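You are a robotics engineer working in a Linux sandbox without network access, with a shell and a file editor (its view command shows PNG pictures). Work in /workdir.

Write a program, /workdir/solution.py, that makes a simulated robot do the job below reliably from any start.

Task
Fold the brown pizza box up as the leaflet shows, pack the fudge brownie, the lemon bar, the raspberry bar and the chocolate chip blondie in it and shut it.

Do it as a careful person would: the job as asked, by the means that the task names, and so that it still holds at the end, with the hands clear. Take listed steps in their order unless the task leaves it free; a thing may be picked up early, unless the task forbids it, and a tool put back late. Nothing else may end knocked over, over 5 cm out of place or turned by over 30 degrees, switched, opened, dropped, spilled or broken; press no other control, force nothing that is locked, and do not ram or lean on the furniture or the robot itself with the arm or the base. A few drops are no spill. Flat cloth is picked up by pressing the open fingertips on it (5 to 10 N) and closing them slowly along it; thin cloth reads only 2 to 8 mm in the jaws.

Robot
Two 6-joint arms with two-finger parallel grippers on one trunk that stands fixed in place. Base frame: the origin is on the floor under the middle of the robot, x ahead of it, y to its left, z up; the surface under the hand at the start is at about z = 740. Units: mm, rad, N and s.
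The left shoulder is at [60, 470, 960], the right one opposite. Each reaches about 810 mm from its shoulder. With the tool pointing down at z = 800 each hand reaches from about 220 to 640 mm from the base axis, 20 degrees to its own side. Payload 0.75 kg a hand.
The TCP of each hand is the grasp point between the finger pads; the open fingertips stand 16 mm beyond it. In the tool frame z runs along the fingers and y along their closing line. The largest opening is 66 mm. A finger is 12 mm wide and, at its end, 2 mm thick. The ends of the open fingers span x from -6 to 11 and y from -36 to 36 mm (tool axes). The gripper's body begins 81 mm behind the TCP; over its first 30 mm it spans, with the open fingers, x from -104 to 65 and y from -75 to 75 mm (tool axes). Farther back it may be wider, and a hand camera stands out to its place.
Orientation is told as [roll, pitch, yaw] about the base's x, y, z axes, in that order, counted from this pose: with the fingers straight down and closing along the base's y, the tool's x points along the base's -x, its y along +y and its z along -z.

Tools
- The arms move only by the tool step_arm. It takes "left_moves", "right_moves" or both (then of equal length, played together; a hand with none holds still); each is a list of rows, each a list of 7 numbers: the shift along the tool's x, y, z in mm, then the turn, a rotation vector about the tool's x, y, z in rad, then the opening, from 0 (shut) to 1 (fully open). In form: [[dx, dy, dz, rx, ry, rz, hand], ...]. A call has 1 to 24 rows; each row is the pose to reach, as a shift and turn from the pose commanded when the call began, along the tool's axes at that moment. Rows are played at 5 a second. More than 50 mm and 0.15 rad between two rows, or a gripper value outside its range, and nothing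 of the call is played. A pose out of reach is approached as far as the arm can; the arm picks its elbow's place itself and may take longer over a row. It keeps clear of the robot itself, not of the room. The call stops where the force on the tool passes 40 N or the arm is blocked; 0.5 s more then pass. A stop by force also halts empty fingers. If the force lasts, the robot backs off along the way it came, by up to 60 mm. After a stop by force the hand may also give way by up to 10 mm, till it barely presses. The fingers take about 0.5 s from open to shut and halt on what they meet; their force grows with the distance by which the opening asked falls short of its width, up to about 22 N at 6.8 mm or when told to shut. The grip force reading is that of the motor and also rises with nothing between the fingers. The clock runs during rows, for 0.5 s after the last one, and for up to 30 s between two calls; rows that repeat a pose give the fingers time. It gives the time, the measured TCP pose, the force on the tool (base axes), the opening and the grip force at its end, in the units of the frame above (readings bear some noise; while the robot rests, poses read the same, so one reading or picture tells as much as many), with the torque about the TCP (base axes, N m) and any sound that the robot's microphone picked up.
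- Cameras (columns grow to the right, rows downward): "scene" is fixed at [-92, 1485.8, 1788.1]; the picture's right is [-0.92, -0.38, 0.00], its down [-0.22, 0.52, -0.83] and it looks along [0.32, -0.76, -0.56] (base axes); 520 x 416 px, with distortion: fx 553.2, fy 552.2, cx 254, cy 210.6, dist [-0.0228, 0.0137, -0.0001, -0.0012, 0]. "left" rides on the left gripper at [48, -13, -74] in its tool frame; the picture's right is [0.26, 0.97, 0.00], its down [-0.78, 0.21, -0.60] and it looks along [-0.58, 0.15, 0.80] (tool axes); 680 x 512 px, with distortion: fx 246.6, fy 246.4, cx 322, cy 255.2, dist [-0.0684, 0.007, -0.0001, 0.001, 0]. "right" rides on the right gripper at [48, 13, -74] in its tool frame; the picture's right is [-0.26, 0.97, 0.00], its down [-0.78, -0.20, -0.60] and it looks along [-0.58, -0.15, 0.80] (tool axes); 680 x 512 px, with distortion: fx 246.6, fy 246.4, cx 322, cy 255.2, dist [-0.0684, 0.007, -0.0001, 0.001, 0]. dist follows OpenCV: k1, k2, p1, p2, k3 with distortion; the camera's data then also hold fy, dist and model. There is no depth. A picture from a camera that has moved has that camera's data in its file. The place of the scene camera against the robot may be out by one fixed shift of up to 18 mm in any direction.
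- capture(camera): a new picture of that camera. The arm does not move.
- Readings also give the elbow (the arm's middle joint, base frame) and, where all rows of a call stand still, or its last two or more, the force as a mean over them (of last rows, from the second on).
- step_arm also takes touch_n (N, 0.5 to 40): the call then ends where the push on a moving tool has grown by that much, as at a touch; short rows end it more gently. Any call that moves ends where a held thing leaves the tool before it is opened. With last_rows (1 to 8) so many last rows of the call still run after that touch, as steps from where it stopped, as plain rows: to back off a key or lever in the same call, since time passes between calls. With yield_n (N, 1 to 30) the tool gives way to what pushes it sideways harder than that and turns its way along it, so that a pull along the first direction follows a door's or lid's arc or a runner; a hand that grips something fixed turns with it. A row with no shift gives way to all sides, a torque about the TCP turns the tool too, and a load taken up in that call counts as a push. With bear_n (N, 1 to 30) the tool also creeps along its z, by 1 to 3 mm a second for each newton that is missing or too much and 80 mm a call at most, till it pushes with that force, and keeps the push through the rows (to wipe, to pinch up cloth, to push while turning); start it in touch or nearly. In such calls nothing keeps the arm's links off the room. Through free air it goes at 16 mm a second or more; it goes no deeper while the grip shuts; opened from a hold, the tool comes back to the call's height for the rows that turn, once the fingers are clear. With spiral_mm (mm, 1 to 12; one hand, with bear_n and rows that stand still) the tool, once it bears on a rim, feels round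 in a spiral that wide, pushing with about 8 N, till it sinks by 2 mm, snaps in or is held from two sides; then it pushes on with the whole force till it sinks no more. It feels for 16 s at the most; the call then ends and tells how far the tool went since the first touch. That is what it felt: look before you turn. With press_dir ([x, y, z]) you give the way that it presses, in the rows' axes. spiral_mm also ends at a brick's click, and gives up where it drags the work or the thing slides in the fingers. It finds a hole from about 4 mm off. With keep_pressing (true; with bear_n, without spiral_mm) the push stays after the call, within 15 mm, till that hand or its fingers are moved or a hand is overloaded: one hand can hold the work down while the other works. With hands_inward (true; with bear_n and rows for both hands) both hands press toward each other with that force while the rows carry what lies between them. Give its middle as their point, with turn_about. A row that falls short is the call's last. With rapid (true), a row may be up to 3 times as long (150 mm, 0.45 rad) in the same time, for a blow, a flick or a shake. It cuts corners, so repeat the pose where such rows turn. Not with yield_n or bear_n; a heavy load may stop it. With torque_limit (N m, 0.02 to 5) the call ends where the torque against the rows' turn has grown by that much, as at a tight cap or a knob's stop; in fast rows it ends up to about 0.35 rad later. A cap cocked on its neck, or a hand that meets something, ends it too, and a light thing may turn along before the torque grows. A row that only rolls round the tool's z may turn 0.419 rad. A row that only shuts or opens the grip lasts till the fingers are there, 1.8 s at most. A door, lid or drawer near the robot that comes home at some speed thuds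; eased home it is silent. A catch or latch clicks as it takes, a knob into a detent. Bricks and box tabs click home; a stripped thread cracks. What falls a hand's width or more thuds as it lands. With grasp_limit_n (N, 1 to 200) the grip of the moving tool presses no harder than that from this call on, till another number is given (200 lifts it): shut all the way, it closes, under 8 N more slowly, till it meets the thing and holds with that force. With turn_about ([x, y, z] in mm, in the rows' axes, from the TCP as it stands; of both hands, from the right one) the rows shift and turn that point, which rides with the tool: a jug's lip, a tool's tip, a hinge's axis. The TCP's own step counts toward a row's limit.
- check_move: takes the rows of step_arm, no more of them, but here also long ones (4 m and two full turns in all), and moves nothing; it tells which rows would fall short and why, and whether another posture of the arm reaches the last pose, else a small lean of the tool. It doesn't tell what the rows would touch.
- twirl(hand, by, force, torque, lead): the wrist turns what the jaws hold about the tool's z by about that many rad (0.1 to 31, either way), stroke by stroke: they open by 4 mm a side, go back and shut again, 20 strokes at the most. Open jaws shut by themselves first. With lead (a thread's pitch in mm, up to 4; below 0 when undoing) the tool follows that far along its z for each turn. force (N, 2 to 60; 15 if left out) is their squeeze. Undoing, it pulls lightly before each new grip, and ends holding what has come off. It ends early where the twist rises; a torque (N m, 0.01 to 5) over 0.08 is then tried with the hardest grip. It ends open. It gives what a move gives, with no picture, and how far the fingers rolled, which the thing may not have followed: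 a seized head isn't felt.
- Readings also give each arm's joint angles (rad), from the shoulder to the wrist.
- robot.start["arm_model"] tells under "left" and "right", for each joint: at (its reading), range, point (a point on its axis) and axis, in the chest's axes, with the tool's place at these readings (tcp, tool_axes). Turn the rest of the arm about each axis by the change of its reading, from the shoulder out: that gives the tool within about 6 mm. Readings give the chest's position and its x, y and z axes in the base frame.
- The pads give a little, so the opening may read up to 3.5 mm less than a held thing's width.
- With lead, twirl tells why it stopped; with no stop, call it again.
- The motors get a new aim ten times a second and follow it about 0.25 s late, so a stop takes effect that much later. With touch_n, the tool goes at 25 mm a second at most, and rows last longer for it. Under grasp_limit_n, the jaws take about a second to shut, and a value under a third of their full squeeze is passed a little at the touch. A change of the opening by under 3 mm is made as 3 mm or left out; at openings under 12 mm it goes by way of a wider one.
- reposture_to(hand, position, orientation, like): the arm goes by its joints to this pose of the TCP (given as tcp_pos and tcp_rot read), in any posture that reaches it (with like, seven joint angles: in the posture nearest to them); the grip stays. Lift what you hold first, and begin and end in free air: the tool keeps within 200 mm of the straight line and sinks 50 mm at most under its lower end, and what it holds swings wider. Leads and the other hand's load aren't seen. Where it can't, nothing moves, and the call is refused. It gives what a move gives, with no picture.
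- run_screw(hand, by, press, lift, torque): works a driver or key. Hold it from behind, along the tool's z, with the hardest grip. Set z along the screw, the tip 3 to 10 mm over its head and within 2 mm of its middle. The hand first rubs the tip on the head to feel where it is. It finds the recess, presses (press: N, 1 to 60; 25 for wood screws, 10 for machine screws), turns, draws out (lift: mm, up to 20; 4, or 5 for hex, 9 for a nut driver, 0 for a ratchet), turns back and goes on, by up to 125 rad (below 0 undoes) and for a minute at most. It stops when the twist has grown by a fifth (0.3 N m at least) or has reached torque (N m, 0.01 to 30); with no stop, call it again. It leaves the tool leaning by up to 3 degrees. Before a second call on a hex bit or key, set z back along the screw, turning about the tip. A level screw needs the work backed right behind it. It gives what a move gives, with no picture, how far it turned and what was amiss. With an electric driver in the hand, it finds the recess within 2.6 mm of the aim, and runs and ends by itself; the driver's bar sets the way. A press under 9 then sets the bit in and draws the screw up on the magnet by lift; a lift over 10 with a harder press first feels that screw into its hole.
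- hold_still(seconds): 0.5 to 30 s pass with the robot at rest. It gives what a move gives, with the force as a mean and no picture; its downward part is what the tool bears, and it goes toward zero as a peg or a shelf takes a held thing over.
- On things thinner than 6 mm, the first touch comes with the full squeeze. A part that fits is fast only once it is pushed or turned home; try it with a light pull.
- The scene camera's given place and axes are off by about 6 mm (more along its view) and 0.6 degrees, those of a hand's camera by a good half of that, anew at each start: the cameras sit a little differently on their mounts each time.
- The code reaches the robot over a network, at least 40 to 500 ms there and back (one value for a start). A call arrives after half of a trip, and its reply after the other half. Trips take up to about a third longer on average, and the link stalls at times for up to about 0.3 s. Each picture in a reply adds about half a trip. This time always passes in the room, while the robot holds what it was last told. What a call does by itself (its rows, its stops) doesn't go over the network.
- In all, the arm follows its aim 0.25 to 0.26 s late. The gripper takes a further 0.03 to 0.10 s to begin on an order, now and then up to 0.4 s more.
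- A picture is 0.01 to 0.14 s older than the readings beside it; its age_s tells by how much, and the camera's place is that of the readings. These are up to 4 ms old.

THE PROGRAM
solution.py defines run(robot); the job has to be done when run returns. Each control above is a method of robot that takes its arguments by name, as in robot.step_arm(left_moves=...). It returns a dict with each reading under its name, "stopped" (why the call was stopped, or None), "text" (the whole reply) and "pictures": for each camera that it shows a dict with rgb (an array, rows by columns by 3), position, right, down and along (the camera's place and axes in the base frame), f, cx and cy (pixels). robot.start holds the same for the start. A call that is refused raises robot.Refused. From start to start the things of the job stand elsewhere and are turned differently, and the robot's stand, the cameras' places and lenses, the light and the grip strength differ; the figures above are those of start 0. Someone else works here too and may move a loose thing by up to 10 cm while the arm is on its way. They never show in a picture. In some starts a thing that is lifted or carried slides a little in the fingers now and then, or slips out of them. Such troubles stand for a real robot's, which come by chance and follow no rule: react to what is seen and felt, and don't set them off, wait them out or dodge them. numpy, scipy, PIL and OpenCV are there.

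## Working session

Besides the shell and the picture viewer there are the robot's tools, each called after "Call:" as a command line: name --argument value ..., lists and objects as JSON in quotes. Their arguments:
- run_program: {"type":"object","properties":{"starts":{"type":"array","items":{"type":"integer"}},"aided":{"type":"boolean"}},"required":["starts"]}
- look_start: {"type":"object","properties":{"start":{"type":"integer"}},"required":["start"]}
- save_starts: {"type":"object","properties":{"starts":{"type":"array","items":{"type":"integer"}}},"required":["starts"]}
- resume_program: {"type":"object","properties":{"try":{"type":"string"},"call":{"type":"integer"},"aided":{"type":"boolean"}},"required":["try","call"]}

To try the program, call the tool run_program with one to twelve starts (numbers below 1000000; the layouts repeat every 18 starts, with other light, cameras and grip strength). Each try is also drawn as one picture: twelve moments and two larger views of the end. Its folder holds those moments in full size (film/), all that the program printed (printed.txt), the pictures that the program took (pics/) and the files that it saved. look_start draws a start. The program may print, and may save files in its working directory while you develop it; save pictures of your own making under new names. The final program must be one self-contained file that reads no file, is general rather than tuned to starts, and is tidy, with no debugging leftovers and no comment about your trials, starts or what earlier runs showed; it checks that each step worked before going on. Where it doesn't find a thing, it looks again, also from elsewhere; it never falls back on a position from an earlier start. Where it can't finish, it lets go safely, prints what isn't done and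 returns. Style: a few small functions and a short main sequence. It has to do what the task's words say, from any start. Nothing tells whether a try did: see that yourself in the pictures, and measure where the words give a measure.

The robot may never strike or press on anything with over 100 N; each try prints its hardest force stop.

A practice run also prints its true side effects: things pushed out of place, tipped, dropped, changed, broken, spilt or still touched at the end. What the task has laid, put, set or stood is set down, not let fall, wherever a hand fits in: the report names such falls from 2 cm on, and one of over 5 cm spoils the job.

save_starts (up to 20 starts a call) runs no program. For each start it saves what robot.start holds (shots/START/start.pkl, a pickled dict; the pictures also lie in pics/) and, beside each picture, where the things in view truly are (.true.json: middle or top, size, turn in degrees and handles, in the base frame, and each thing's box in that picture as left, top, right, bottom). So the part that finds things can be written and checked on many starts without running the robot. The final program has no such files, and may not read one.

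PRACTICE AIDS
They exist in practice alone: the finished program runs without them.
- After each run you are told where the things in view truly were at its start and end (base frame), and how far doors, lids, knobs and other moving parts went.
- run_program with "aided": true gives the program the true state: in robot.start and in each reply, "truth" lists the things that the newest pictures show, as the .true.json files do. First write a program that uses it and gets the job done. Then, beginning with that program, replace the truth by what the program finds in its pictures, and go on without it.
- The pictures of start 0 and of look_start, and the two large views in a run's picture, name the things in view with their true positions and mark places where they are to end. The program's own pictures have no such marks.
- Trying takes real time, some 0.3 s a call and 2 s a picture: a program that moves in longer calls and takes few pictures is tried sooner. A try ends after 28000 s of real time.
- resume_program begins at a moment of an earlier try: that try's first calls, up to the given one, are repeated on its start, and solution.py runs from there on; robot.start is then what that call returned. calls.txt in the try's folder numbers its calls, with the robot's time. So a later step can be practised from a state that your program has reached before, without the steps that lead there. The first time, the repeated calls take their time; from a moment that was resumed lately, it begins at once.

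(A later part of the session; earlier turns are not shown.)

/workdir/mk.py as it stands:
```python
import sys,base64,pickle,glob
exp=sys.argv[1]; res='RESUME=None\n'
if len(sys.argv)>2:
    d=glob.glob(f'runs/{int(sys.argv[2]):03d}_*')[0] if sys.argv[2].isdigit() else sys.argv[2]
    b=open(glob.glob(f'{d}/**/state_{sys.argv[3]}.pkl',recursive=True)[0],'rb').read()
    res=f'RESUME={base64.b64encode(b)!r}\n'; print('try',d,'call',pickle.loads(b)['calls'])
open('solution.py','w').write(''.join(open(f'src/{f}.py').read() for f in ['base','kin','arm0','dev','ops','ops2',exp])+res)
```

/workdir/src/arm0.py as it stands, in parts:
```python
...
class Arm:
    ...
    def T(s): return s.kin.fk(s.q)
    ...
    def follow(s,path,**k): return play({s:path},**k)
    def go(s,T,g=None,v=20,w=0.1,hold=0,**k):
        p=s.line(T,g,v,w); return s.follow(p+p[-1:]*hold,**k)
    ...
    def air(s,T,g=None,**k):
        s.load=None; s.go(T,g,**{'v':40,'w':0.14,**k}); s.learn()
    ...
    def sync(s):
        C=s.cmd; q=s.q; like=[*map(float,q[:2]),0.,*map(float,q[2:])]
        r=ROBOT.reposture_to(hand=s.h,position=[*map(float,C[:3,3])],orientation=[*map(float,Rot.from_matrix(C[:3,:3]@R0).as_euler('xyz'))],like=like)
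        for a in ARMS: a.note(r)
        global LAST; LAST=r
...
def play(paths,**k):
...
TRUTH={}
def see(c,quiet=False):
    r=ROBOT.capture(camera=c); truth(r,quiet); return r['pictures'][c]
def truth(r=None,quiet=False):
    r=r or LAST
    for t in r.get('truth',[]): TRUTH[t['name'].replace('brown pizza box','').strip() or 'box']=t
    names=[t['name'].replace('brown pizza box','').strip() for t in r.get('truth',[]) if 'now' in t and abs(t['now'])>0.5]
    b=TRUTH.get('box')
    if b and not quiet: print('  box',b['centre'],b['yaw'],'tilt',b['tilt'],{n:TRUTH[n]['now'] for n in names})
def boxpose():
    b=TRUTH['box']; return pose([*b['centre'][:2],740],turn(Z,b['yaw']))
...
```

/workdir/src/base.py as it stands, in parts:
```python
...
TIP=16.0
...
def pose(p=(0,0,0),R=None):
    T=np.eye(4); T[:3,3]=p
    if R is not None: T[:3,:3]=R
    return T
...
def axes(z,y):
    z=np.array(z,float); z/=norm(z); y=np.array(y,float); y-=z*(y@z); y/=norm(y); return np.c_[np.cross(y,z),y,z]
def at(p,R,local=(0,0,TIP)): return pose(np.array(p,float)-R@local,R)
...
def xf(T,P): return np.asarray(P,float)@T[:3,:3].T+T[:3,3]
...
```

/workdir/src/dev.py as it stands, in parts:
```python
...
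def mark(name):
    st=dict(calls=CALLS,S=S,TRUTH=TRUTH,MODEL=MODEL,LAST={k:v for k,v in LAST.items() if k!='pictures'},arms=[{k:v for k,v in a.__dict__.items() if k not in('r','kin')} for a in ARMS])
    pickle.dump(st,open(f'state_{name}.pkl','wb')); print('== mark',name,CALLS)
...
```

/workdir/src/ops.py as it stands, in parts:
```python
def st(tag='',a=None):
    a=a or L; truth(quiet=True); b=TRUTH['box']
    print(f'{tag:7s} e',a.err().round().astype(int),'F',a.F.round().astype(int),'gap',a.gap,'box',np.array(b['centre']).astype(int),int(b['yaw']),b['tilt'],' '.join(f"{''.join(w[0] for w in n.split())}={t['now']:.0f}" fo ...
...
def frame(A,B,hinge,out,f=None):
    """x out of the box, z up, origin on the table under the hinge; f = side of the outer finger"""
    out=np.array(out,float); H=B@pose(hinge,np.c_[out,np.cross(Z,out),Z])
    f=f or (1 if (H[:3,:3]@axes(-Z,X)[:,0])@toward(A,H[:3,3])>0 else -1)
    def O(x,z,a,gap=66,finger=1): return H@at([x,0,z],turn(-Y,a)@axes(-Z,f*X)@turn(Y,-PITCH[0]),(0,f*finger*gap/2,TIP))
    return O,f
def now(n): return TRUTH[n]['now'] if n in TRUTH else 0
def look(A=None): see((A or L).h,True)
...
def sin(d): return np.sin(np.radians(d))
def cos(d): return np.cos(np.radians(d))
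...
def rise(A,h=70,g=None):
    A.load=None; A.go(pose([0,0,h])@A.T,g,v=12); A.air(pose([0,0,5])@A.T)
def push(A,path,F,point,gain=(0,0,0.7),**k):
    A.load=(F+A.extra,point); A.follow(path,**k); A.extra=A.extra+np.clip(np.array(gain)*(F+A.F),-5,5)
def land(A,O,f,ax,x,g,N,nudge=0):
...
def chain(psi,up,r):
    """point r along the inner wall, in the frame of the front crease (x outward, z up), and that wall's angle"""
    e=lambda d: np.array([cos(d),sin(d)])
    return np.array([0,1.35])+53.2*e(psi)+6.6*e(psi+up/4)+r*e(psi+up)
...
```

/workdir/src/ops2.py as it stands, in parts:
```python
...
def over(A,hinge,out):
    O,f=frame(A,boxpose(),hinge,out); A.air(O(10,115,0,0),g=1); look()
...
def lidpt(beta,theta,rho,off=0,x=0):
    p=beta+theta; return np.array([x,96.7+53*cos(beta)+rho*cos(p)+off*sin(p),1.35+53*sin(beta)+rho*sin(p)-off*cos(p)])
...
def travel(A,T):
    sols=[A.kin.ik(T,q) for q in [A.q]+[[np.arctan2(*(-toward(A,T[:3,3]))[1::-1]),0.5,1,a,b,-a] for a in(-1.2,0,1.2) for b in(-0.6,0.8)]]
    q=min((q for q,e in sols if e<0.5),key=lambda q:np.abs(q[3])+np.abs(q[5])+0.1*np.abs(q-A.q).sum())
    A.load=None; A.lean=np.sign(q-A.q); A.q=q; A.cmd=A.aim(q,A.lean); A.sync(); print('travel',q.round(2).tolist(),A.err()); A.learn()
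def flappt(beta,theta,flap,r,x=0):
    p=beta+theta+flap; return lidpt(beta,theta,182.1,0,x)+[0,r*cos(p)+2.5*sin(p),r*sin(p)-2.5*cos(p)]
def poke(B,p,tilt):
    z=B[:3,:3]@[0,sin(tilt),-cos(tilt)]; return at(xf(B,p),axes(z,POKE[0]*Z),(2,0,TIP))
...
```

```bash
cd /workdir && cat >> src/ops2.py <<'EOF'
def lidgrip(B,beta,theta,tilt,rho=50,gap=57,back=0):
    Rt=B[:3,:3]@axes([0,-sin(tilt),-cos(tilt)],Y); return at(xf(B,lidpt(beta,theta,rho,1.5+back)),Rt,(0,-gap/2-2,TIP))
def close_lid(r=23):
    see('scene',True); B=boxpose(); b,t,f=now('back wall'),now('lid'),now('lid flap'); g=57/66
    L.air(pose([0,50,0])@L.T); L.air(pose([0,50,60])@L.T,g=g)
    travel(L,pose([0,90,70])@lidgrip(B,b,t,58)); L.air(lidgrip(B,b,t,58,back=15),v=15); st('behind'); see('scene',True)
    keys=[(b,t,58),(70,t+5,52),(90,28,50),(90,50,44),(90,66,36)]
    for k0,k1 in zip(keys,keys[1:]):
        L.follow([(lidgrip(B,*k),g) for k in np.linspace(k0,k1,9)[1:]]); st(str(k1))
    see('scene',True); st('66'); mark('t0')
    R.air(poke(B,[0,-140,45],60),v=15); R.air(poke(B,flappt(90,66,f,r)+[0,-45,12],60),v=15); R.air(poke(B,flappt(90,66,f,r)+[0,-4,6],60),v=10); st('near',R)
    keys=[(66,f,36),(66,80,36),(66,104,36),(73,102,31),(80,99,27)]
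    for k0,k1 in zip(keys,keys[1:]):
        ks=np.linspace(k0,k1,6)[1:]
        play({R:[(poke(B,flappt(90,k[0],k[1],r),62),0) for k in ks],L:[(lidgrip(B,90,k[0],k[2]),g) for k in ks]}); st(str(k1),R)
    see('scene',True); mark('t1')
    R.go(poke(B,[0,-112,70],62),v=5); st('let',R); R.air(poke(B,[0,-112,112],62),v=15); R.air(poke(B,[0,-70,108],62),v=15)
    L.follow([(lidgrip(B,90,*k),g) for k in np.linspace((80,27),(90,22),6)[1:]]); st('L90')
    for z in (75,62,55): R.go(poke(B,[0,-70,z],62),v=4); st(f'z{z}',R)
    ROBOT.hold_still(seconds=20); L.air(L.T@pose([0,0,-50]),g=1,v=6); st('L off'); rise(L,100); R.air(poke(B,[0,-90,120],62),v=6); st('up',R)
    see('scene',True); ROBOT.hold_still(seconds=30); see('scene',True); st('later')
EOF
cat > src/e9.py <<'EOF'
def main():
    close_lid()
EOF
python mk.py e9 73 l15
```

```text
try runs/073_start0 call 1017
```

Call:
resume_program --try "runs/073_start0" --call 1017 --aided true

```text
start 0: the program ran to its end; ended at 2250 s after 34 calls; force stops 0; side effects: shoe basket was pushed out of place; picture: runs/075_start0/film.png
truly, at the start (base frame, mm): brown pizza box middle [458.0, 199.0, 741.0], turned 17.0 degrees; fudge brownie middle [595.0, -283.0, 754.0], turned 74.0 degrees; brown pizza box inside top [457.0, 201.0, 743.0], turned 17.0 degrees; lemon bar middle [619.0, -213.0, 754.0], turned 72.0 degrees; raspberry bar middle [491.0, -247.0, 754.0], turned 70.0 degrees; chocolate chip blondie middle [515.0, -177.0, 754.0], turned 68.0 degrees; brown pizza box left front ear middle [380.0, 48.0, 741.0], turned to -0.0 degrees (shut 90.0, open 0.0); brown pizza box left side middle [345.0, 165.0, 741.0], turned to 0.0 degrees (shut 90.0, open 0.0); brown pizza box front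 wall middle [493.0, 81.0, 741.0], turned to -0.0 degrees (shut 90.0, open 0.0); brown pizza box left back ear middle [309.0, 282.0, 741.0], turned to 0.0 degrees (shut 90.0, open 0.0); brown pizza box wall top middle [502.0, 52.0, 741.0], turned to -0.0 degrees (shut 90.0, open 0.0); brown pizza box inner wall middle [510.0, 24.0, 741.0], turned to -0.0 degrees (shut 90.0, open 0.0); air vent middle [360.0, -395.0, 751.0], turned -90.0 degrees; bottle collar middle [450.0, -395.0, 752.0], turned -90.0 degrees; small baking sheet middle [555.0, -230.0, 746.0], turned 71.0 degrees; brown pizza box back wall middle [422.0, 317.0, 741.0], turned to -0.0 degrees (shut 90.0, open 0.0)
truly, at the end (base frame, mm): brown pizza box middle [424.0, 164.0, 742.0], turned -4.0 degrees; fudge brownie middle [595.0, -283.0, 754.0], turned 74.0 degrees; brown pizza box inside top [424.0, 166.0, 743.0], turned -4.0 degrees; chocolate chip blondie middle [515.0, -177.0, 754.0], turned 68.0 degrees; brown pizza box wall top middle [417.0, 71.0, 794.0], turned to 92.7 degrees (shut 90.0, open 0.0); brown pizza box front wall middle [417.0, 67.0, 768.0], turned to 89.5 degrees (shut 90.0, open 0.0); brown pizza box inner wall middle [418.0, 74.0, 768.0], turned to 86.9 degrees (shut 90.0, open 0.0); brown pizza box lid flap middle [418.0, 79.0, 766.0], turned to 85.0 degrees (shut 90.0, open 0.0); brown pizza box lid middle [424.0, 171.0, 791.0], turned to 94.3 degrees (shut 90.0, open 0.0); brown pizza box left lid wing middle [337.0, 175.0, 770.0], turned to 89.8 degrees (shut 90.0, open 0.0); brown pizza box left side middle [333.0, 171.0, 768.0], turned to 91.4 degrees (shut 90.0, open 0.0); brown pizza box right lid wing middle [511.0, 162.0, 770.0], turned to 90.0 degrees (shut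 90.0, open 0.0); brown pizza box right side middle [515.0, 158.0, 768.0], turned to 90.8 degrees (shut 90.0, open 0.0); brown pizza box back wall middle [431.0, 261.0, 768.0], turned to 87.7 degrees (shut 90.0, open 0.0); brown pizza box left back ear middle [369.0, 262.0, 767.0], turned to 89.8 degrees (shut 90.0, open 0.0); brown pizza box right back ear middle [492.0, 253.0, 768.0], turned to 89.5 degrees (shut 90.0, open 0.0)
truly, parts that move: brown pizza box left front ear turns from 90 (shut) to 0 (open) degrees: -0 at the start, -0 to -0 on the way, -0 at the end; brown pizza box left side turns from 90 (shut) to 0 (open) degrees: 0 at the start, 0 to 91.4 on the way, 91.4 at the end; brown pizza box front wall turns from 90 (shut) to 0 (open) degrees: -0 at the start, -0 to 89.6 on the way, 89.5 at the end; brown pizza box left back ear turns from 90 (shut) to 0 (open) degrees: 0 at the start, 0 to 95.6 on the way, 89.8 at the end; brown pizza box wall top turns from 90 (shut) to 0 (open) degrees: -0 at the start, -0 to 92.9 on the way, 92.7 at the end; brown pizza box inner wall turns from 90 (shut) to 0 (open) degrees: -0 at the start, -0 to 86.9 on the way, 86.9 at the end; brown pizza box back wall turns from 90 (shut) to 0 (open) degrees: -0 at the start, -0 to 90.6 on the way, 87.7 at the end; brown pizza box left lid wing turns from 90 (shut) to 0 (open) degrees: 89.6 at the start, 89.6 to 89.8 on the way, 89.8 at the end
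[ 0  3 -2] F [ 0  4 -1] gap 56.3 box [423 169 741] -4 0 lfe=90 ls=91 fw=90 lbe=96 wt=93 iw=86 bw=91 rs=91 llw=90 rbe=94 rfe=90 rlw=90 l=51 lf=59
(90, 66, 36) e [-1  2  0] F [0 3 0] gap 56.3 box [423 169 741] -4 0 lfe=90 ls=91 fw=90 lbe=96 wt=93 iw=86 bw=91 rs=91 llw=90 rbe=94 rfe=90 rlw=90 l=67 lf=59
66      e [-1  2  0] F [0 3 0] gap 56.3 box [423 169 741] -4 0 lfe=90 ls=91 fw=90 lbe=96 wt=93 iw=86 bw=91 rs=91 llw=90 rbe=94 rfe=90 rlw=90 l=67 lf=59
== mark t0 1028
near    e [0 0 0] F [-5 -3  1] gap 0.0 box [424 165 741] -4 0 lfe=90 ls=91 fw=90 lbe=95 wt=93 iw=86 bw=91 rs=91 llw=90 rbe=94 rfe=90 rlw=90 l=64 lf=59
(66, 80, 36) e [ 2 -1  2] F [-3 -7  2] gap 0.0 box [425 167 741] -4 0 lfe=90 ls=91 fw=90 lbe=95 wt=93 iw=86 bw=89 rs=91 llw=90 rbe=94 rfe=90 rlw=90 l=68 lf=86
(66, 104, 36) e [ 3 -2  0] F [-4 -7  2] gap 0.0 box [425 167 741] -4 0 lfe=90 ls=91 fw=90 lbe=95 wt=93 iw=86 bw=88 rs=91 llw=90 rbe=94 rfe=90 rlw=90 l=68 lf=105
(73, 102, 31) e [ 1 -1 -1] F [ 0 -2  2] gap 0.0 box [425 168 741] -4 0 lfe=90 ls=91 fw=90 lbe=94 wt=93 iw=86 bw=86 rs=91 llw=90 rbe=94 rfe=90 rlw=90 l=77 lf=100
(80, 99, 27) e [ 0 -2 -3] F [-2 -3  1] gap 0.0 box [425 168 741] -4 0 lfe=90 ls=91 fw=90 lbe=93 wt=93 iw=86 bw=87 rs=91 llw=90 rbe=93 rfe=90 rlw=90 l=83 lf=95
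== mark t1 1036
let     e [-1  1 -2] F [ 4  3 -3] gap 0.0 box [425 167 741] -4 0 lfe=90 ls=91 fw=90 lbe=93 wt=93 iw=86 bw=87 rs=91 llw=90 rbe=92 rfe=90 rlw=90 l=83 lf=92
L90     e [-1  0  1] F [-2  1  4] gap 56.8 box [424 166 741] -4 0 lfe=90 ls=91 fw=90 lbe=90 wt=93 iw=86 bw=88 rs=91 llw=90 rbe=90 rfe=90 rlw=90 l=93 lf=87
z75     e [0 2 1] F [-2 -3  2] gap 0.0 box [425 166 741] -4 0 lfe=90 ls=91 fw=90 lbe=90 wt=93 iw=86 bw=88 rs=91 llw=90 rbe=90 rfe=90 rlw=90 l=93 lf=86
z62     e [-1  2  0] F [-3 -4  2] gap 0.0 box [425 166 741] -4 0 lfe=90 ls=91 fw=90 lbe=90 wt=93 iw=86 bw=88 rs=91 llw=90 rbe=90 rfe=90 rlw=90 l=93 lf=86
z55     e [-1  2  2] F [-3 -4  4] gap 0.0 box [425 166 741] -4 0 lfe=90 ls=91 fw=90 lbe=90 wt=93 iw=86 bw=88 rs=91 llw=90 rbe=90 rfe=90 rlw=90 l=93 lf=86
L off   e [0 0 0] F [ 0  0 -2] gap 65.6 box [426 166 741] -4 0 lfe=90 ls=91 fw=90 lbe=90 wt=93 iw=87 bw=88 rs=91 llw=90 rbe=90 rfe=90 rlw=90 l=94 lf=85
up      e [0 0 0] F [ 3  4 -3] gap 0.0 box [424 164 742] -4 0 lfe=90 ls=91 fw=90 lbe=90 wt=93 iw=87 bw=88 rs=91 llw=90 rbe=90 rfe=90 rlw=90 l=94 lf=85
later   e [1 0 2] F [ 1  0 -2] gap 65.6 box [424 164 742] -4 0 lfe=90 ls=91 fw=90 lbe=90 wt=93 iw=87 bw=88 rs=91 llw=90 rbe=90 rfe=90 rlw=90 l=94 lf=85
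```

```bash
cd /workdir && grep -n '!' runs/075_start0/printed.txt | head
```

```text
(no output)
```

View /workdir/runs/075_start0/film.png

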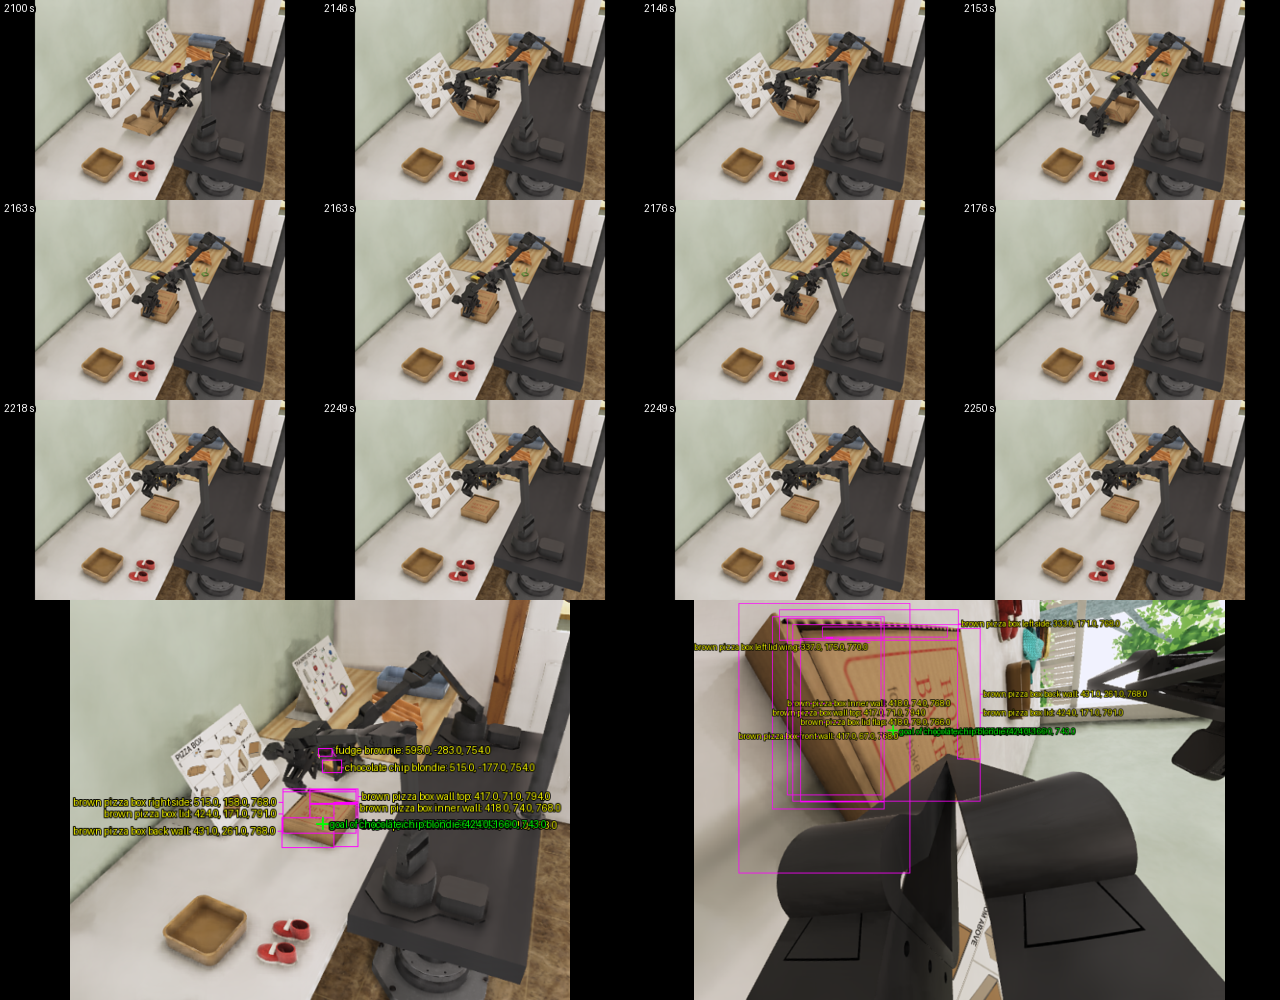

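```bash
cd /workdir && cat >> src/ops2.py <<'EOF'
def hook(B,x,y,z,gap,tilt=60,finger=-1):
    return at(xf(B,[x,y,z]),B[:3,:3]@axes([0,sin(tilt),-cos(tilt)],Z),(2,finger*gap/2,TIP))
def wall_up(xr=-60,xl=52):
    over(L,[xr,10,0],-Y); B=boxpose(); psi=now('front wall'); st('look'); g=36
    O,f=frame(L,B,[xr,10,2.7],-Y)
    L.air(O(0,60,0,0),g=0,grasp_limit_n=200); L.sync(); L.air(O(0,8,0,0),v=15); L.go(O(0,-1,0,0),v=4); L.extra=np.zeros(3)
    for i in range(2): push(L,[(O(0,-1,0,0),0)]*2,-18*Z,(0,0,TIP))
    st('pinned'); H=lambda y,z: hook(B,xr,y,z,g)
    R.air(R.T,g=g/66,grasp_limit_n=200); travel(R,H(-190,80)); R.air(H(-150,40),v=15); st('near',R)
    for y,z in ((-125,40),(-110,40),(-98,40)): R.go(H(y,z),v=3); st(f'y{y}',R)
    R.go(H(-98,30),v=3); st('down',R); R.extra=np.zeros(3)
    for i in range(3): push(R,[(H(-98,28),g/66)]*2,-13*Z,(0,g/2,TIP)); st('press',R)
    L.load=None; L.go(O(0,12,0,0),v=4); L.air(O(0,100,0,0),g=50/66); st('unpinned'); see('scene',True); mark('u')
    O,f=frame(L,B,[xl,-96.5,0],-Y); pt=(0,-20*f,TIP)
    L.air(O(4,100,0,50)); look(); B=boxpose(); O,f=frame(L,B,[xl,-96.5,0],-Y); L.air(O(4,80,0,50),v=10); k0=(4,80,50)
    for k1 in [(4,62,50),(3,47,46),(2.5,30,37),(2,20,24),(2,14,14),(2,13,10)]:
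        L.load=(-2*Z,pt); L.follow([(O(x,z,0,d),d/66) for x,z,d in np.linspace(k0,k1,6)[1:]]); k0=k1; st(f'{k1[1]:.0f}')
    R.load=None; R.go(H(-102,42),v=4); R.air(H(-130,60),v=10); R.air(hook(B,xr,-120,85,0),g=0); st('R up',R); mark('sq')
    P=lambda z: hook(B,xr,-96.5+16,z,0)
    R.air(P(72),v=10); R.go(P(56),v=3); R.extra=np.zeros(3); st('touch',R)
    for N in (12,20,26,31,35,35):
        for i in range(2): push(R,[(P(55),0)]*3,-N*Z,(0,-5,5))
        st(f'N{N}',R)
        if now('wall top')>80: break
    R.load=None; R.go(P(75),v=4); R.air(hook(B,xr,-190,130,0)); st('R off')
    L.load=None; L.go(L.T,g=1,hold=2); st('open'); rise(L,90); look(); st('free')
EOF
cat > src/e9.py <<'EOF'
def main():
    wall_up()
EOF
python mk.py e9 58 f
```

```text
try runs/058_start0 call 664
```

Call:
resume_program --try "runs/058_start0" --call 664 --aided true

```text
start 0: the program ran to its end; ended at 1563 s after 53 calls; force stops 6, the hardest at 54 N; side effects: shoe basket was pushed out of place; picture: runs/076_start0/film.png
truly, at the start (base frame, mm): brown pizza box middle [458.0, 199.0, 741.0], turned 17.0 degrees; fudge brownie middle [595.0, -283.0, 754.0], turned 74.0 degrees; brown pizza box inside top [457.0, 201.0, 743.0], turned 17.0 degrees; lemon bar middle [619.0, -213.0, 754.0], turned 72.0 degrees; raspberry bar middle [491.0, -247.0, 754.0], turned 70.0 degrees; chocolate chip blondie middle [515.0, -177.0, 754.0], turned 68.0 degrees; brown pizza box left front ear middle [380.0, 48.0, 741.0], turned to -0.0 degrees (shut 90.0, open 0.0); brown pizza box left side middle [345.0, 165.0, 741.0], turned to 0.0 degrees (shut 90.0, open 0.0); brown pizza box front wall middle [493.0, 81.0, 741.0], turned to -0.0 degrees (shut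 90.0, open 0.0); brown pizza box left back ear middle [309.0, 282.0, 741.0], turned to 0.0 degrees (shut 90.0, open 0.0); brown pizza box wall top middle [502.0, 52.0, 741.0], turned to -0.0 degrees (shut 90.0, open 0.0); brown pizza box inner wall middle [510.0, 24.0, 741.0], turned to -0.0 degrees (shut 90.0, open 0.0); air vent middle [360.0, -395.0, 751.0], turned -90.0 degrees; bottle collar middle [450.0, -395.0, 752.0], turned -90.0 degrees; small baking sheet middle [555.0, -230.0, 746.0], turned 71.0 degrees; brown pizza box back wall middle [422.0, 317.0, 741.0], turned to -0.0 degrees (shut 90.0, open 0.0)
truly, at the end (base frame, mm): brown pizza box middle [412.0, 235.0, 742.0], turned -6.0 degrees; fudge brownie middle [595.0, -283.0, 754.0], turned 74.0 degrees; brown pizza box inside top [413.0, 237.0, 743.0], turned -6.0 degrees; raspberry bar middle [491.0, -247.0, 754.0], turned 70.0 degrees; chocolate chip blondie middle [515.0, -177.0, 754.0], turned 68.0 degrees; brown pizza box inner wall middle [401.0, 132.0, 794.0], turned to 81.1 degrees (shut 90.0, open 0.0); brown pizza box right front ear middle [464.0, 134.0, 768.0], turned to 86.8 degrees (shut 90.0, open 0.0); brown pizza box wall top middle [399.0, 106.0, 787.0], turned to 37.7 degrees (shut 90.0, open 0.0); brown pizza box front wall middle [400.0, 123.0, 762.0], turned to 51.6 degrees (shut 90.0, open 0.0); brown pizza box right side middle [504.0, 225.0, 768.0], turned to 89.4 degrees (shut 90.0, open 0.0); brown pizza box left front ear middle [340.0, 147.0, 769.0], turned to 86.4 degrees (shut 90.0, open 0.0); brown pizza box left side middle [321.0, 245.0, 768.0], turned to 88.8 degrees (shut 90.0, open 0.0); brown pizza box right back ear middle [485.0, 326.0, 768.0], turned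 to 81.4 degrees (shut 90.0, open 0.0); brown pizza box left back ear middle [359.0, 345.0, 769.0], turned to 68.7 degrees (shut 90.0, open 0.0); brown pizza box back wall middle [426.0, 358.0, 742.0], turned to -0.0 degrees (shut 90.0, open 0.0); box leaflet middle [777.0, 148.0, 873.0], turned -90.0 degrees
truly, parts that move: brown pizza box left front ear turns from 90 (shut) to 0 (open) degrees: -0 at the start, -36.4 to 138.8 on the way, 86.4 at the end; brown pizza box left side turns from 90 (shut) to 0 (open) degrees: 0 at the start, 0 to 148.7 on the way, 88.8 at the end; brown pizza box front wall turns from 90 (shut) to 0 (open) degrees: -0 at the start, -2.7 to 90.6 on the way, 51.6 at the end; brown pizza box left back ear turns from 90 (shut) to 0 (open) degrees: 0 at the start, -36.3 to 131.2 on the way, 68.7 at the end; brown pizza box wall top turns from 90 (shut) to 0 (open) degrees: -0 at the start, -4.7 to 76 on the way, 37.7 at the end; brown pizza box inner wall turns from 90 (shut) to 0 (open) degrees: -0 at the start, -0.1 to 144.5 on the way, 81.1 at the end; brown pizza box back wall turns from 90 (shut) to 0 (open) degrees: -0 at the start, -2.5 to 0.3 on the way, -0 at the end; brown pizza box right side turns from 90 (shut) to 0 (open) degrees: 0 at the start, 0 to 149.8 on the way, 89.4 at the end
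 one']
R up    e [0 0 0] F [ 1  2 -2] gap 0.0 box [413 228 742] -9 0 lfe=90 ls=89 fw=90 lbe=69 wt=55 iw=121 rs=90 rbe=81 rfe=90
== mark sq 697
touch   e [ 7  3 16] F [ -2 -11  12] gap 0.0 box [415 233 742] -8 0 lfe=90 ls=89 fw=90 lbe=69 wt=55 iw=121 rs=90 rbe=81 rfe=90
N12     e [6 1 6] F [-1 -5 16] gap 0.0 box [414 236 742] -7 0 lfe=90 ls=89 fw=90 lbe=69 wt=56 iw=121 rs=90 rbe=81 rfe=90
N20     e [6 1 6] F [ 1 -4 19] gap 0.0 box [414 236 742] -7 0 lfe=90 ls=89 fw=90 lbe=69 wt=57 iw=120 rs=90 rbe=81 rfe=90
   ! ['stopped in row 3 (left hand): the held thing left the tool; the commanded pose is now the measured one']
N26     e [0 0 0] F [0 0 0] gap 0.0 box [413 237 742] -7 0 lfe=90 ls=89 fw=90 lbe=69 wt=59 iw=120 rs=90 rbe=81 rfe=90
   ! ['stopped in row 5 (right hand): the force on the tool passed its limit at 43 N (the readings are from after the stop); the commanded pose is now the measured one']
   ! ['stopped in row 5 (right hand): the force on the tool passed its limit at 49 N (the readings are from after the stop); the commanded pose is now the measured one']
N31     e [0 0 0] F [0 1 2] gap 0.0 box [413 236 743] -7 1 lfe=90 ls=89 fw=90 lbe=69 wt=61 iw=119 bw=-1 rs=90 rbe=81 rfe=90
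   ! ['stopped in row 5 (right hand): the force on the tool passed its limit at 53 N (the readings are from after the stop); the commanded pose is now the measured one']
   ! ['stopped in row 5 (right hand): the force on the tool passed its limit at 48 N (the readings are from after the stop); the commanded pose is now the measured one']
N35     e [0 0 0] F [ 0  0 -1] gap 0.0 box [412 235 742] -7 0 lfe=90 ls=89 fw=90 lbe=69 wt=64 iw=116 rs=90 rbe=81 rfe=90
   ! ['stopped in row 4 (right hand): the force on the tool passed its limit at 54 N (the readings are from after the stop); the commanded pose is now the measured one']
   ! ['stopped in row 5 (right hand): the force on the tool passed its limit at 51 N (the readings are from after the stop); the commanded pose is now the measured one']
N35     e [0 0 0] F [0 2 4] gap 0.0 box [412 235 743] -6 1 lfe=90 ls=89 fw=90 lbe=69 wt=76 iw=104 bw=-1 rs=90 rbe=81 rfe=90
R off   e [ 4  5 -2] F [-1  0  1] gap 8.4 box [412 235 742] -6 0 lfe=90 ls=89 fw=90 lbe=69 wt=74 iw=106 rs=90 rbe=81 rfe=90
open    e [ 5  5 -2] F [-1  1  0] gap 65.5 box [412 230 742] -7 0 lfe=89 ls=89 fw=84 lbe=69 wt=44 iw=90 rs=90 rbe=81 rfe=90
free    e [0 0 0] F [ 0 -1 -3] gap 65.5 box [412 235 742] -6 0 lfe=86 ls=89 fw=52 lbe=69 wt=38 iw=81 rs=89 rbe=81 rfe=90
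```

```bash
cd /workdir && head -24 runs/076_start0/printed.txt | cut -c1-200
```

```text
look    e [0 0 0] F [ 3 -2 -2] gap 66.0 box [409 229 742] -7 0 lfe=85 ls=87 fw=50 lbe=69 iw=71 rs=89 rbe=81 rfe=86
pinned  e [1 0 1] F [ 0  2 32] gap 0.0 box [409 229 741] -7 0 lfe=85 ls=87 fw=50 lbe=69 iw=71 rs=89 rbe=81 rfe=86
travel [0.94, 0.62, 1.8, 2.09, 0.5, -0.85] [ -3.9   0.1 -11.3]
near    e [0 0 0] F [-2 -4  3] gap 36.0 box [409 229 741] -7 0 lfe=85 ls=87 fw=50 lbe=69 iw=71 rs=89 rbe=81 rfe=86
y-125   e [ 1  1 -1] F [-2 -4  2] gap 36.0 box [409 229 741] -7 0 lfe=86 ls=86 fw=61 lbe=69 wt=1 iw=88 rs=89 rbe=81 rfe=87
y-110   e [ 1 -1 -2] F [-2 -6  3] gap 36.2 box [409 229 741] -7 0 lfe=88 ls=86 fw=75 lbe=69 wt=1 iw=87 rs=89 rbe=81 rfe=88
y-98    e [ 2 -3 -5] F [ -3 -10   2] gap 36.7 box [409 229 741] -7 0 lfe=90 ls=86 fw=90 lbe=69 wt=1 iw=87 rs=89 rbe=81 rfe=90
down    e [ 3 -1  4] F [ -8 -23  13] gap 36.4 box [410 231 741] -7 0 lfe=93 ls=86 fw=91 lbe=69 wt=1 iw=87 rs=89 rbe=81 rfe=94
press   e [ 1 -3 -8] F [ 0  0 12] gap 38.3 box [410 231 741] -7 0 lfe=89 ls=86 fw=88 lbe=69 wt=6 iw=123 rs=89 rbe=81 rfe=89
press   e [ 1 -3 -9] F [ 2  1 13] gap 38.4 box [410 231 741] -7 0 lfe=89 ls=87 fw=88 lbe=69 wt=6 iw=124 rs=89 rbe=81 rfe=89
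press   e [ 1 -2 -9] F [ 3 -1 13] gap 38.8 box [410 231 741] -7 0 lfe=89 ls=87 fw=88 lbe=69 wt=6 iw=125 rs=89 rbe=81 rfe=90
unpinned e [0 0 0] F [-1  1 -2] gap 50.3 box [410 231 742] -7 0 lfe=89 ls=87 fw=88 lbe=69 wt=6 iw=126 rs=89 rbe=81 rfe=90
== mark u 685
62      e [-1  0 -3] F [0 0 1] gap 50.3 box [409 231 742] -7 0 lfe=89 ls=87 fw=88 lbe=69 wt=6 iw=126 rs=89 rbe=81 rfe=90
47      e [-2 -1 -4] F [0 0 1] gap 47.3 box [409 231 742] -7 0 lfe=89 ls=87 fw=88 lbe=69 wt=6 iw=126 rs=89 rbe=81 rfe=90
30      e [-1 -1  0] F [-4  5  4] gap 38.6 box [409 231 742] -6 1 lfe=89 ls=88 fw=88 lbe=69 wt=6 iw=129 bw=-1 rs=89 rbe=81 rfe=90
20      e [ 0 -1  5] F [-7  6 10] gap 25.0 box [409 230 747] -7 3 lfe=90 ls=89 fw=90 lbe=69 wt=16 iw=136 bw=-2 rs=89 rbe=81 rfe=90
14      e [ 0 -3  4] F [-7  4  9] gap 15.6 box [410 229 753] -7 7 lfe=90 ls=89 fw=90 lbe=69 wt=44 iw=126 bw=-2 rs=89 rbe=81 rfe=90
13      e [ 1 -3  3] F [-2  2  6] gap 12.4 box [410 228 754] -7 8 lfe=90 ls=89 fw=90 lbe=69 wt=52 iw=123 bw=-2 rs=90 rbe=81 rfe=90
   ! ['stopped in row 5 (right hand): the held thing left the tool; the commanded pose is now the measured one']
R up    e [0 0 0] F [ 1  2 -2] gap 0.0 box [413 228 742] -9 0 lfe=90 ls=89 fw=90 lbe=69 wt=55 iw=121 rs=90 rbe=81 rfe=90
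== mark sq 697
touch   e [ 7  3 16] F [ -2 -11  12] gap 0.0 box [415 233 742] -8 0 lfe=90 ls=89 fw=90 lbe=69 wt=55 iw=121 rs=90 rbe=81 rfe=90
N12     e [6 1 6] F [-1 -5 16] gap 0.0 box [414 236 742] -7 0 lfe=90 ls=89 fw=90 lbe=69 wt=56 iw=121 rs=90 rbe=81 rfe=90
```

```bash
cd /workdir && cut -c1-170 runs/066_start0/printed.txt | sed 's/lfe.*fw=/fw=/; s/lbe=[0-9]* //; s/rs=.*//' | head -40; cut -c1-170 runs/065_start0/printed.txt | sed 's/lfe.*fw=/fw=/; s/lbe=[0-9]* //; s/rs=.*//' | tail -22
```

```text
near    e [0 0 0] F [-5 -4  4] gap 0.0 box [413 236 742] -7 0 fw=90 wt=60 iw=119 
light 90.5 60.5 119.1 tab [-6.14, 2.75] gap 8.4 R [ 1.5  0.3 -0.2] [-3.3 -3.8  3. ] L [-1.7  3.2  6.1] 90.0 90.0
touch 90.5 60.4 119.1 tab [-6.23, 2.76] gap 8.6 R [-2.5  6.4 13. ] [-4.9 -0.3  8. ] L [-0.8  2.6  4.1] 90.0 90.0
gap12 90.2 59.4 117.0 tab [-9.14, 2.99] gap 12.0 R [-4.1  3.3 -5.1] [-5.   0.8  9.8] L [1.8 0.2 1.1] 90.0 90.0
 N32 89.7 69.9 107.0 tab [-9.17, 1.95] gap 12.2 R [-4.7  3.3 -6.6] [-4.2  1.3 36.3] L [ 1.8 -0.6 -0.3] 90.0 90.0
 N34 89.7 69.9 107.0 tab [-9.17, 1.95] gap 12.2 R [-4.6  3.4 -6.6] [-4.3  1.2 35.2] L [0.9 0.3 0.1] 90.0 90.0
 N35 89.7 69.9 107.0 tab [-9.17, 1.95] gap 12.2 R [-4.5  3.5 -6.6] [-5.6  1.8 35.6] L [ 0.6 -0.3 -0.1] 90.0 90.0
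gap11 90.2 66.4 113.5 tab [-6.15, 2.17] gap 9.2 R [-1.7  2.2 -5.7] [-3.7  1.4  5.9] L [ 1.3 -1.6  0.4] 90.0 90.0
 N32 90.0 70.3 109.8 tab [-6.12, 1.77] gap 8.5 R [-2.2  0.3 -6.7] [-0.1  8.2 32.7] L [ 2.4 -2.6 -2.7] 90.0 90.0
 N34 90.0 70.8 109.4 tab [-6.04, 1.72] gap 8.5 R [-2.4  0.8 -6.9] [ 0.  11.1 34.7] L [ 1.8 -2.7 -1.6] 90.0 90.0
 N35 89.9 71.7 108.4 tab [-6.17, 1.63] gap 8.5 R [-2.6  0.6 -7. ] [ 0.1  7.9 35.7] L [ 2.3 -3.  -1.9] 90.0 90.0
gap10 90.0 67.7 111.4 tab [-6.97, 2.06] gap 10.3 R [-0.6 -0.9 -5.6] [-1.3  4.4  3.8] L [ 0.6 -0.3 -0.7] 90.0 90.0
   ! ['heard: click, click']
 N32 89.5 91.2 89.2 tab [-6.23, -0.53] gap 10.1 R [-1.5 -0.5 -8.7] [ 0.1  7.2 30. ] L [ 1.4 -2.7 -0.7] 90.0 90.0
hold 89.5 91.2 89.2 tab [-6.23, -0.53] gap 10.1 R [-1.5 -0.5 -8.7] [ 0.1  7.2 30. ] L [ 1.4 -2.7 -0.7] 90.0 90.0
== mark pr 721
R off 89.6 94.9 85.6 tab [-6.11, -0.97] gap 10.0 R [ 0.  0. -0.] [ 1.7  3.8 -1.9] L [0.9 0.3 0.1] 90.0 90.0
open 89.5 93.2 86.0 tab [-7.38, -0.75] gap 66.0 R [-0.4 -1.5 -0.4] [ 0.5  3.7 -3.1] L [-1.2 -0.2  0. ] 90.0 90.0
free    e [0 0 0] F [ 0  1 -3] gap 66.0 box [416 235 742] -3 0 fw=90 wt=93 iw=86 
near    e [0 0 0] F [-7 -5  4] gap 0.0 box [415 237 741] -8 0 fw=90 wt=60 iw=119 
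light   e [ 2 -3  0] F [1 1 2] gap 8.4 box [415 238 742] -8 0 fw=90 wt=60 iw=119 
light   e [ 2 -1  0] F [0 3 7] gap 8.8 box [417 237 742] -7 0 fw=90 wt=60 iw=119 
touch   e [-6  9 18] F [-10  -3  12] gap 0.0 box [418 237 741] -7 0 fw=90 wt=60 iw=119 
N10     e [-6  9 18] F [-10   0  16] gap 0.0 box [418 237 741] -7 0 fw=90 wt=60 iw=119 
N18     e [-6  9 17] F [-10  -2  18] gap 0.0 box [418 237 741] -7 0 fw=90 wt=60 iw=119 
N24     e [-7  9 15] F [-8  2 24] gap 0.0 box [418 237 741] -7 0 fw=90 wt=60 iw=119 
N28     e [-8  9 13] F [-9  4 28] gap 0.0 box [418 237 741] -7 0 fw=90 wt=60 iw=119 
N31     e [-9  9  9] F [-9  6 31] gap 0.0 box [418 237 741] -7 0 fw=90 wt=60 iw=119 
   ! ['stopped in row 3 (right hand): the force on the tool passed its limit at 48 N (the readings are from after the stop); the commanded pose is now the measured one']
N34     e [0 0 0] F [0 0 3] gap 0.0 box [420 237 742] -7 0 fw=90 wt=65 iw=115 
hold    e [0 0 0] F [0 0 3] gap 0.0 box [420 237 742] -7 0 fw=90 wt=65 iw=115 
== mark pr 712
   ! ['stopped in row 4 (right hand): the arm was blocked; the commanded pose is now the measured one']
R off   e [0 0 0] F [-2 -2  1] gap 0.0 box [418 236 742] -5 0 fw=90 wt=61 iw=119 
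L       e [ 7 -2  1] F [-1  1  0] gap 8.9 box [418 236 742] -5 0 fw=90 wt=61 iw=119 
open    e [ 7 -2  1] F [-1  0  0] gap 66.0 box [417 233 742] -5 0 fw=57 wt=33 iw=87 
free    e [0 0 0] F [ 0  1 -3] gap 66.0 box [416 239 742] -6 0 fw=52 wt=33 iw=87 
```

```bash
cd /workdir && python - <<'EOF'
s=open('src/ops.py').read()
s=s.replace("A.load=(F+A.extra,point); A.follow(path,**k); A.extra=A.extra+np.clip(np.array(gain)*(F+A.F),-5,5)","A.load=(F+A.extra,point); r=A.follow(path,**k)\n    if not r['stopped']: A.extra=A.extra+np.clip(np.array(gain)*(F+A.F),-5,5)")
open('src/ops.py','w').write(s)
s=open('src/ops2.py').read()
s=s[:s.index('def wall_up')]
s+='''def fs(tag):
    truth(quiet=True); f,t,i=now('front wall'),now('wall top'),now('inner wall'); B=boxpose()
    tab=chain(f,0,0)*0+np.array([0,1.35])+sum(l*np.array([cos(d),sin(d)]) for l,d in((53.2,f),(6.6,f+t),(55,f+t+i)))
    print(f'{tag:8s}',f,t,i,'tab',tab,'box',TRUTH['box']['centre'],TRUTH['box']['yaw'],TRUTH['box']['tilt'],'Rtip',xf(inv(B)@R.read,(0,0,TIP))[1:],'RF',R.F.round(),'LF',L.F.round(),'gap',L.gap)
def wall_up(xr=-60,xl=52):
    over(L,[xr,10,0],-Y); B=boxpose(); psi=now('front wall'); st('look')
    O,f=frame(L,B,[xr,10,2.7],-Y)
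    L.air(O(0,60,0,0),g=0,grasp_limit_n=200); L.sync(); L.air(O(0,8,0,0),v=15); L.go(O(0,2,0,0),v=4); L.extra=np.zeros(3)
    for i in range(2): push(L,[(O(0,0,0,0),0)]*2,-20*Z,(0,0,TIP))
    fs('pinned'); H=lambda y,z,t=64: hook(B,xr,y,z,0,t); Yb=B[:3,1]
    R.air(R.T,g=0,grasp_limit_n=200); travel(R,H(-190,80)); R.air(H(-150,44),v=15); fs('near')
    for y,z in ((-125,40),(-110,44),(-98,46)): R.go(H(y,z),v=3); fs(f'y{y}')
    ROBOT.hold_still(seconds=10)
    for y,z,t in ((-99,58,67),(-97,66,69),(-88,67,69),(-81,66,69)): R.go(H(y,z,t),v=3); fs(f'{y} {z}')
    R.extra=np.zeros(3); mark('v')
    for N in (8,16,23,29,32):
        push(R,[(H(-81,62,69),0)]*3,-N*Z+0.3*N*Yb,(0,0,5)); fs(f'N{N}')
    L.load=None; L.go(O(0,12,0,0),v=4); L.air(O(0,100,0,0),g=50/66); fs('unpinned'); see('scene',True); mark('u')
    O,f=frame(L,B,[xl,-96.5,0],-Y); pt=(0,-20*f,TIP)
    L.air(O(4,100,0,50)); look(); O,f=frame(L,boxpose(),[xl,-96.5,0],-Y); L.air(O(4,80,0,50),v=10); k0=(4,80,50)
    for k1 in [(4,62,50),(3,50,48),(3,40,43),(2.5,30,37),(2,20,24),(2,15,16),(2,15,13),(2,15,10),(2,15,7)]:
        L.load=(-2*Z,pt); L.follow([(O(x,z,0,d),d/66) for x,z,d in np.linspace(k0,k1,6)[1:]],grasp_limit_n=14); k0=k1; fs(f'{k1[1]} {k1[2]}')
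        if 'click' in LAST['text']: break
        push(R,[(H(-81,60,69),0)]*2,-32*Z+8*Yb,(0,0,5))
        if 'click' in LAST['text']: break
    fs('end'); R.load=None; R.go(H(-81,80,69),v=4); R.air(H(-190,130)); fs('R off')
    L.load=None; L.go(L.T,g=1,hold=2); fs('open'); rise(L,90); look(); st('free')
'''
open('src/ops2.py','w').write(s)
EOF
python mk.py e9 58 f
```

```text
try runs/058_start0 call 664
```

Call:
resume_program --try "runs/058_start0" --call 664 --aided true

```text
start 0: the program ran to its end; ended at 1570 s after 54 calls; force stops 4, the hardest at 49 N; side effects: shoe basket was pushed out of place; picture: runs/077_start0/film.png
truly, at the start (base frame, mm): brown pizza box middle [458.0, 199.0, 741.0], turned 17.0 degrees; fudge brownie middle [595.0, -283.0, 754.0], turned 74.0 degrees; brown pizza box inside top [457.0, 201.0, 743.0], turned 17.0 degrees; lemon bar middle [619.0, -213.0, 754.0], turned 72.0 degrees; raspberry bar middle [491.0, -247.0, 754.0], turned 70.0 degrees; chocolate chip blondie middle [515.0, -177.0, 754.0], turned 68.0 degrees; brown pizza box left front ear middle [380.0, 48.0, 741.0], turned to -0.0 degrees (shut 90.0, open 0.0); brown pizza box left side middle [345.0, 165.0, 741.0], turned to 0.0 degrees (shut 90.0, open 0.0); brown pizza box front wall middle [493.0, 81.0, 741.0], turned to -0.0 degrees (shut 90.0, open 0.0); brown pizza box left back ear middle [309.0, 282.0, 741.0], turned to 0.0 degrees (shut 90.0, open 0.0); brown pizza box wall top middle [502.0, 52.0, 741.0], turned to -0.0 degrees (shut 90.0, open 0.0); brown pizza box inner wall middle [510.0, 24.0, 741.0], turned to -0.0 degrees (shut 90.0, open 0.0); air vent middle [360.0, -395.0, 751.0], turned -90.0 degrees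; bottle collar middle [450.0, -395.0, 752.0], turned -90.0 degrees; small baking sheet middle [555.0, -230.0, 746.0], turned 71.0 degrees; brown pizza box back wall middle [422.0, 317.0, 741.0], turned to -0.0 degrees (shut 90.0, open 0.0)
truly, at the end (base frame, mm): brown pizza box middle [465.0, 289.0, 745.0], turned -25.0 degrees; fudge brownie middle [595.0, -283.0, 754.0], turned 74.0 degrees; brown pizza box inside top [465.0, 291.0, 747.0], turned -25.0 degrees; raspberry bar middle [491.0, -247.0, 754.0], turned 70.0 degrees; chocolate chip blondie middle [515.0, -177.0, 754.0], turned 68.0 degrees; brown pizza box inner wall middle [411.0, 176.0, 801.0], turned to 86.7 degrees (shut 90.0, open 0.0); brown pizza box wall top middle [405.0, 163.0, 778.0], turned to 0.5 degrees (shut 90.0, open 0.0); brown pizza box right front ear middle [481.0, 173.0, 770.0], turned to 82.3 degrees (shut 90.0, open 0.0); brown pizza box front wall middle [415.0, 184.0, 759.0], turned to 42.8 degrees (shut 90.0, open 0.0); brown pizza box left front ear middle [365.0, 229.0, 769.0], turned to 83.7 degrees (shut 90.0, open 0.0); brown pizza box right side middle [549.0, 248.0, 772.0], turned to 86.0 degrees (shut 90.0, open 0.0); brown pizza box left side middle [381.0, 328.0, 772.0], turned to 87.2 degrees (shut 90.0, open 0.0); brown pizza box right back ear middle [564.0, 349.0, 777.0], turned to 81.1 degrees (shut 90.0, open 0.0); brown pizza box left back ear middle [450.0, 410.0, 777.0], turned to 68.5 degrees (shut 90.0, open 0.0); brown pizza box back wall middle [518.0, 400.0, 751.0], turned to 3.1 degrees (shut 90.0, open 0.0); box leaflet middle [777.0, 148.0, 873.0], turned -90.0 degrees
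truly, parts that move: brown pizza box left front ear turns from 90 (shut) to 0 (open) degrees: -0 at the start, -0 to 105.1 on the way, 83.7 at the end; brown pizza box left side turns from 90 (shut) to 0 (open) degrees: 0 at the start, 0 to 87.8 on the way, 87.2 at the end; brown pizza box front wall turns from 90 (shut) to 0 (open) degrees: -0 at the start, -0 to 91.2 on the way, 42.8 at the end; brown pizza box left back ear turns from 90 (shut) to 0 (open) degrees: 0 at the start, 0 to 68.8 on the way, 68.5 at the end; brown pizza box wall top turns from 90 (shut) to 0 (open) degrees: -0 at the start, -0.5 to 3.1 on the way, 0.5 at the end; brown pizza box inner wall turns from 90 (shut) to 0 (open) degrees: -0 at the start, -0 to 118.5 on the way, 86.7 at the end; brown pizza box back wall turns from 90 (shut) to 0 (open) degrees: -0 at the start, -3.4 to 3.1 on the way, 3.1 at the end; brown pizza box right front ear turns from 90 (shut) to 0 (open) degrees: 86.5 at the start, 82.3 to 111.5 on the way, 82.3 at the end
F [-0. -5. 23.] LF [0. 0. 0.] gap 0.0
unpinned 55.4 0.1 76.0 tab [-2.5 91.8] box [414.0, 259.0, 742.0] -8.0 0 Rtip [-117.8   37.3] RF [-1. -9. 27.] LF [ 1. -1. -3.] gap 50.3
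== mark u 691
62 50    53.6 2.1 107.0 tab [-17.2  66. ] box [415.0, 260.0, 742.0] -9.0 0 Rtip [-120.1   37.4] RF [-2. -9. 28.] LF [ 1. -1.  2.] gap 50.2
   ! ['stopped in row 2 (right hand): the force on the tool passed its limit at 49 N (the readings are from after the stop); the commanded pose is now the measured one']
50 48    52.0 2.8 110.9 tab [-16.7  62.3] box [417.0, 261.0, 742.0] -9.0 0 Rtip [-121.2   38. ] RF [2. 0. 1.] LF [-2.  0.  4.] gap 47.2
40 43    51.6 2.9 112.2 tab [-16.6  61.1] box [421.0, 262.0, 746.0] -10.0 3 Rtip [-123.9   37. ] RF [ 1.  2. 25.] LF [-6.  6. 13.] gap 43.7
   ! ['stopped in row 2 (right hand): the force on the tool passed its limit at 43 N (the readings are from after the stop); the commanded pose is now the measured one']
30 37    48.3 3.0 112.9 tab [-13.4  61.2] box [423.0, 262.0, 742.0] -10.0 0 Rtip [-124.    37.6] RF [ 1. -2.  0.] LF [-2.  2.  3.] gap 38.1
   ! ['stopped in row 1 (right hand): the force on the tool passed its limit at 40 N (the readings are from after the stop); the commanded pose is now the measured one']
20 24    49.0 3.1 113.0 tab [-14.2  60.9] box [423.0, 263.0, 741.0] -10.0 0 Rtip [-124.7   37.6] RF [0. 1. 0.] LF [-2.  1.  3.] gap 34.3
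15 16    46.0 -0.0 118.5 tab [-11.5  59.1] box [455.0, 267.0, 811.0] -26.0 46 Rtip [-155.1   38.6] RF [ 1.  0. -1.] LF [-8.  6. 23.] gap 19.8
15 13    46.9 -0.0 117.9 tab [-12.2  59.4] box [455.0, 266.0, 812.0] -26.0 47 Rtip [-154.2   38.5] RF [-1. -2.  2.] LF [-7.  5. 22.] gap 19.5
15 10    47.6 -0.0 117.3 tab [-12.8  59.8] box [454.0, 265.0, 813.0] -26.0 48 Rtip [-153.1   37.3] RF [-2. -6.  8.] LF [-5.  4. 21.] gap 19.2
15 7     48.3 -0.0 116.8 tab [-13.4  60.1] box [454.0, 264.0, 814.0] -26.0 48 Rtip [-152.    36.8] RF [-0. -3. 14.] LF [-6.  6. 22.] gap 19.2
end      48.7 -0.1 116.6 tab [-13.7  60.3] box [454.0, 264.0, 814.0] -26.0 49 Rtip [-151.7   36.4] RF [-1. -2. 19.] LF [-5.  5. 20.] gap 19.1
R off    49.9 -0.1 115.8 tab [-14.7  60.8] box [453.0, 262.0, 815.0] -26.0 50 Rtip [-233.7  208.3] RF [ 1.  3. -1.] LF [-5.  4. 20.] gap 18.8
open     42.8 0.5 86.7 tab [ 8.5 84.2] box [465.0, 289.0, 745.0] -25.0 2 Rtip [-264.7  207.6] RF [ 2.  4. -1.] LF [-2.  2.  0.] gap 65.9
free    e [0 0 0] F [ 0  0 -3] gap 65.9 box [465 289 745] -25 2 lfe=84 ls=87 fw=43 lbe=68 iw=87 bw=3 rs=86 rbe=81 rfe=82
```

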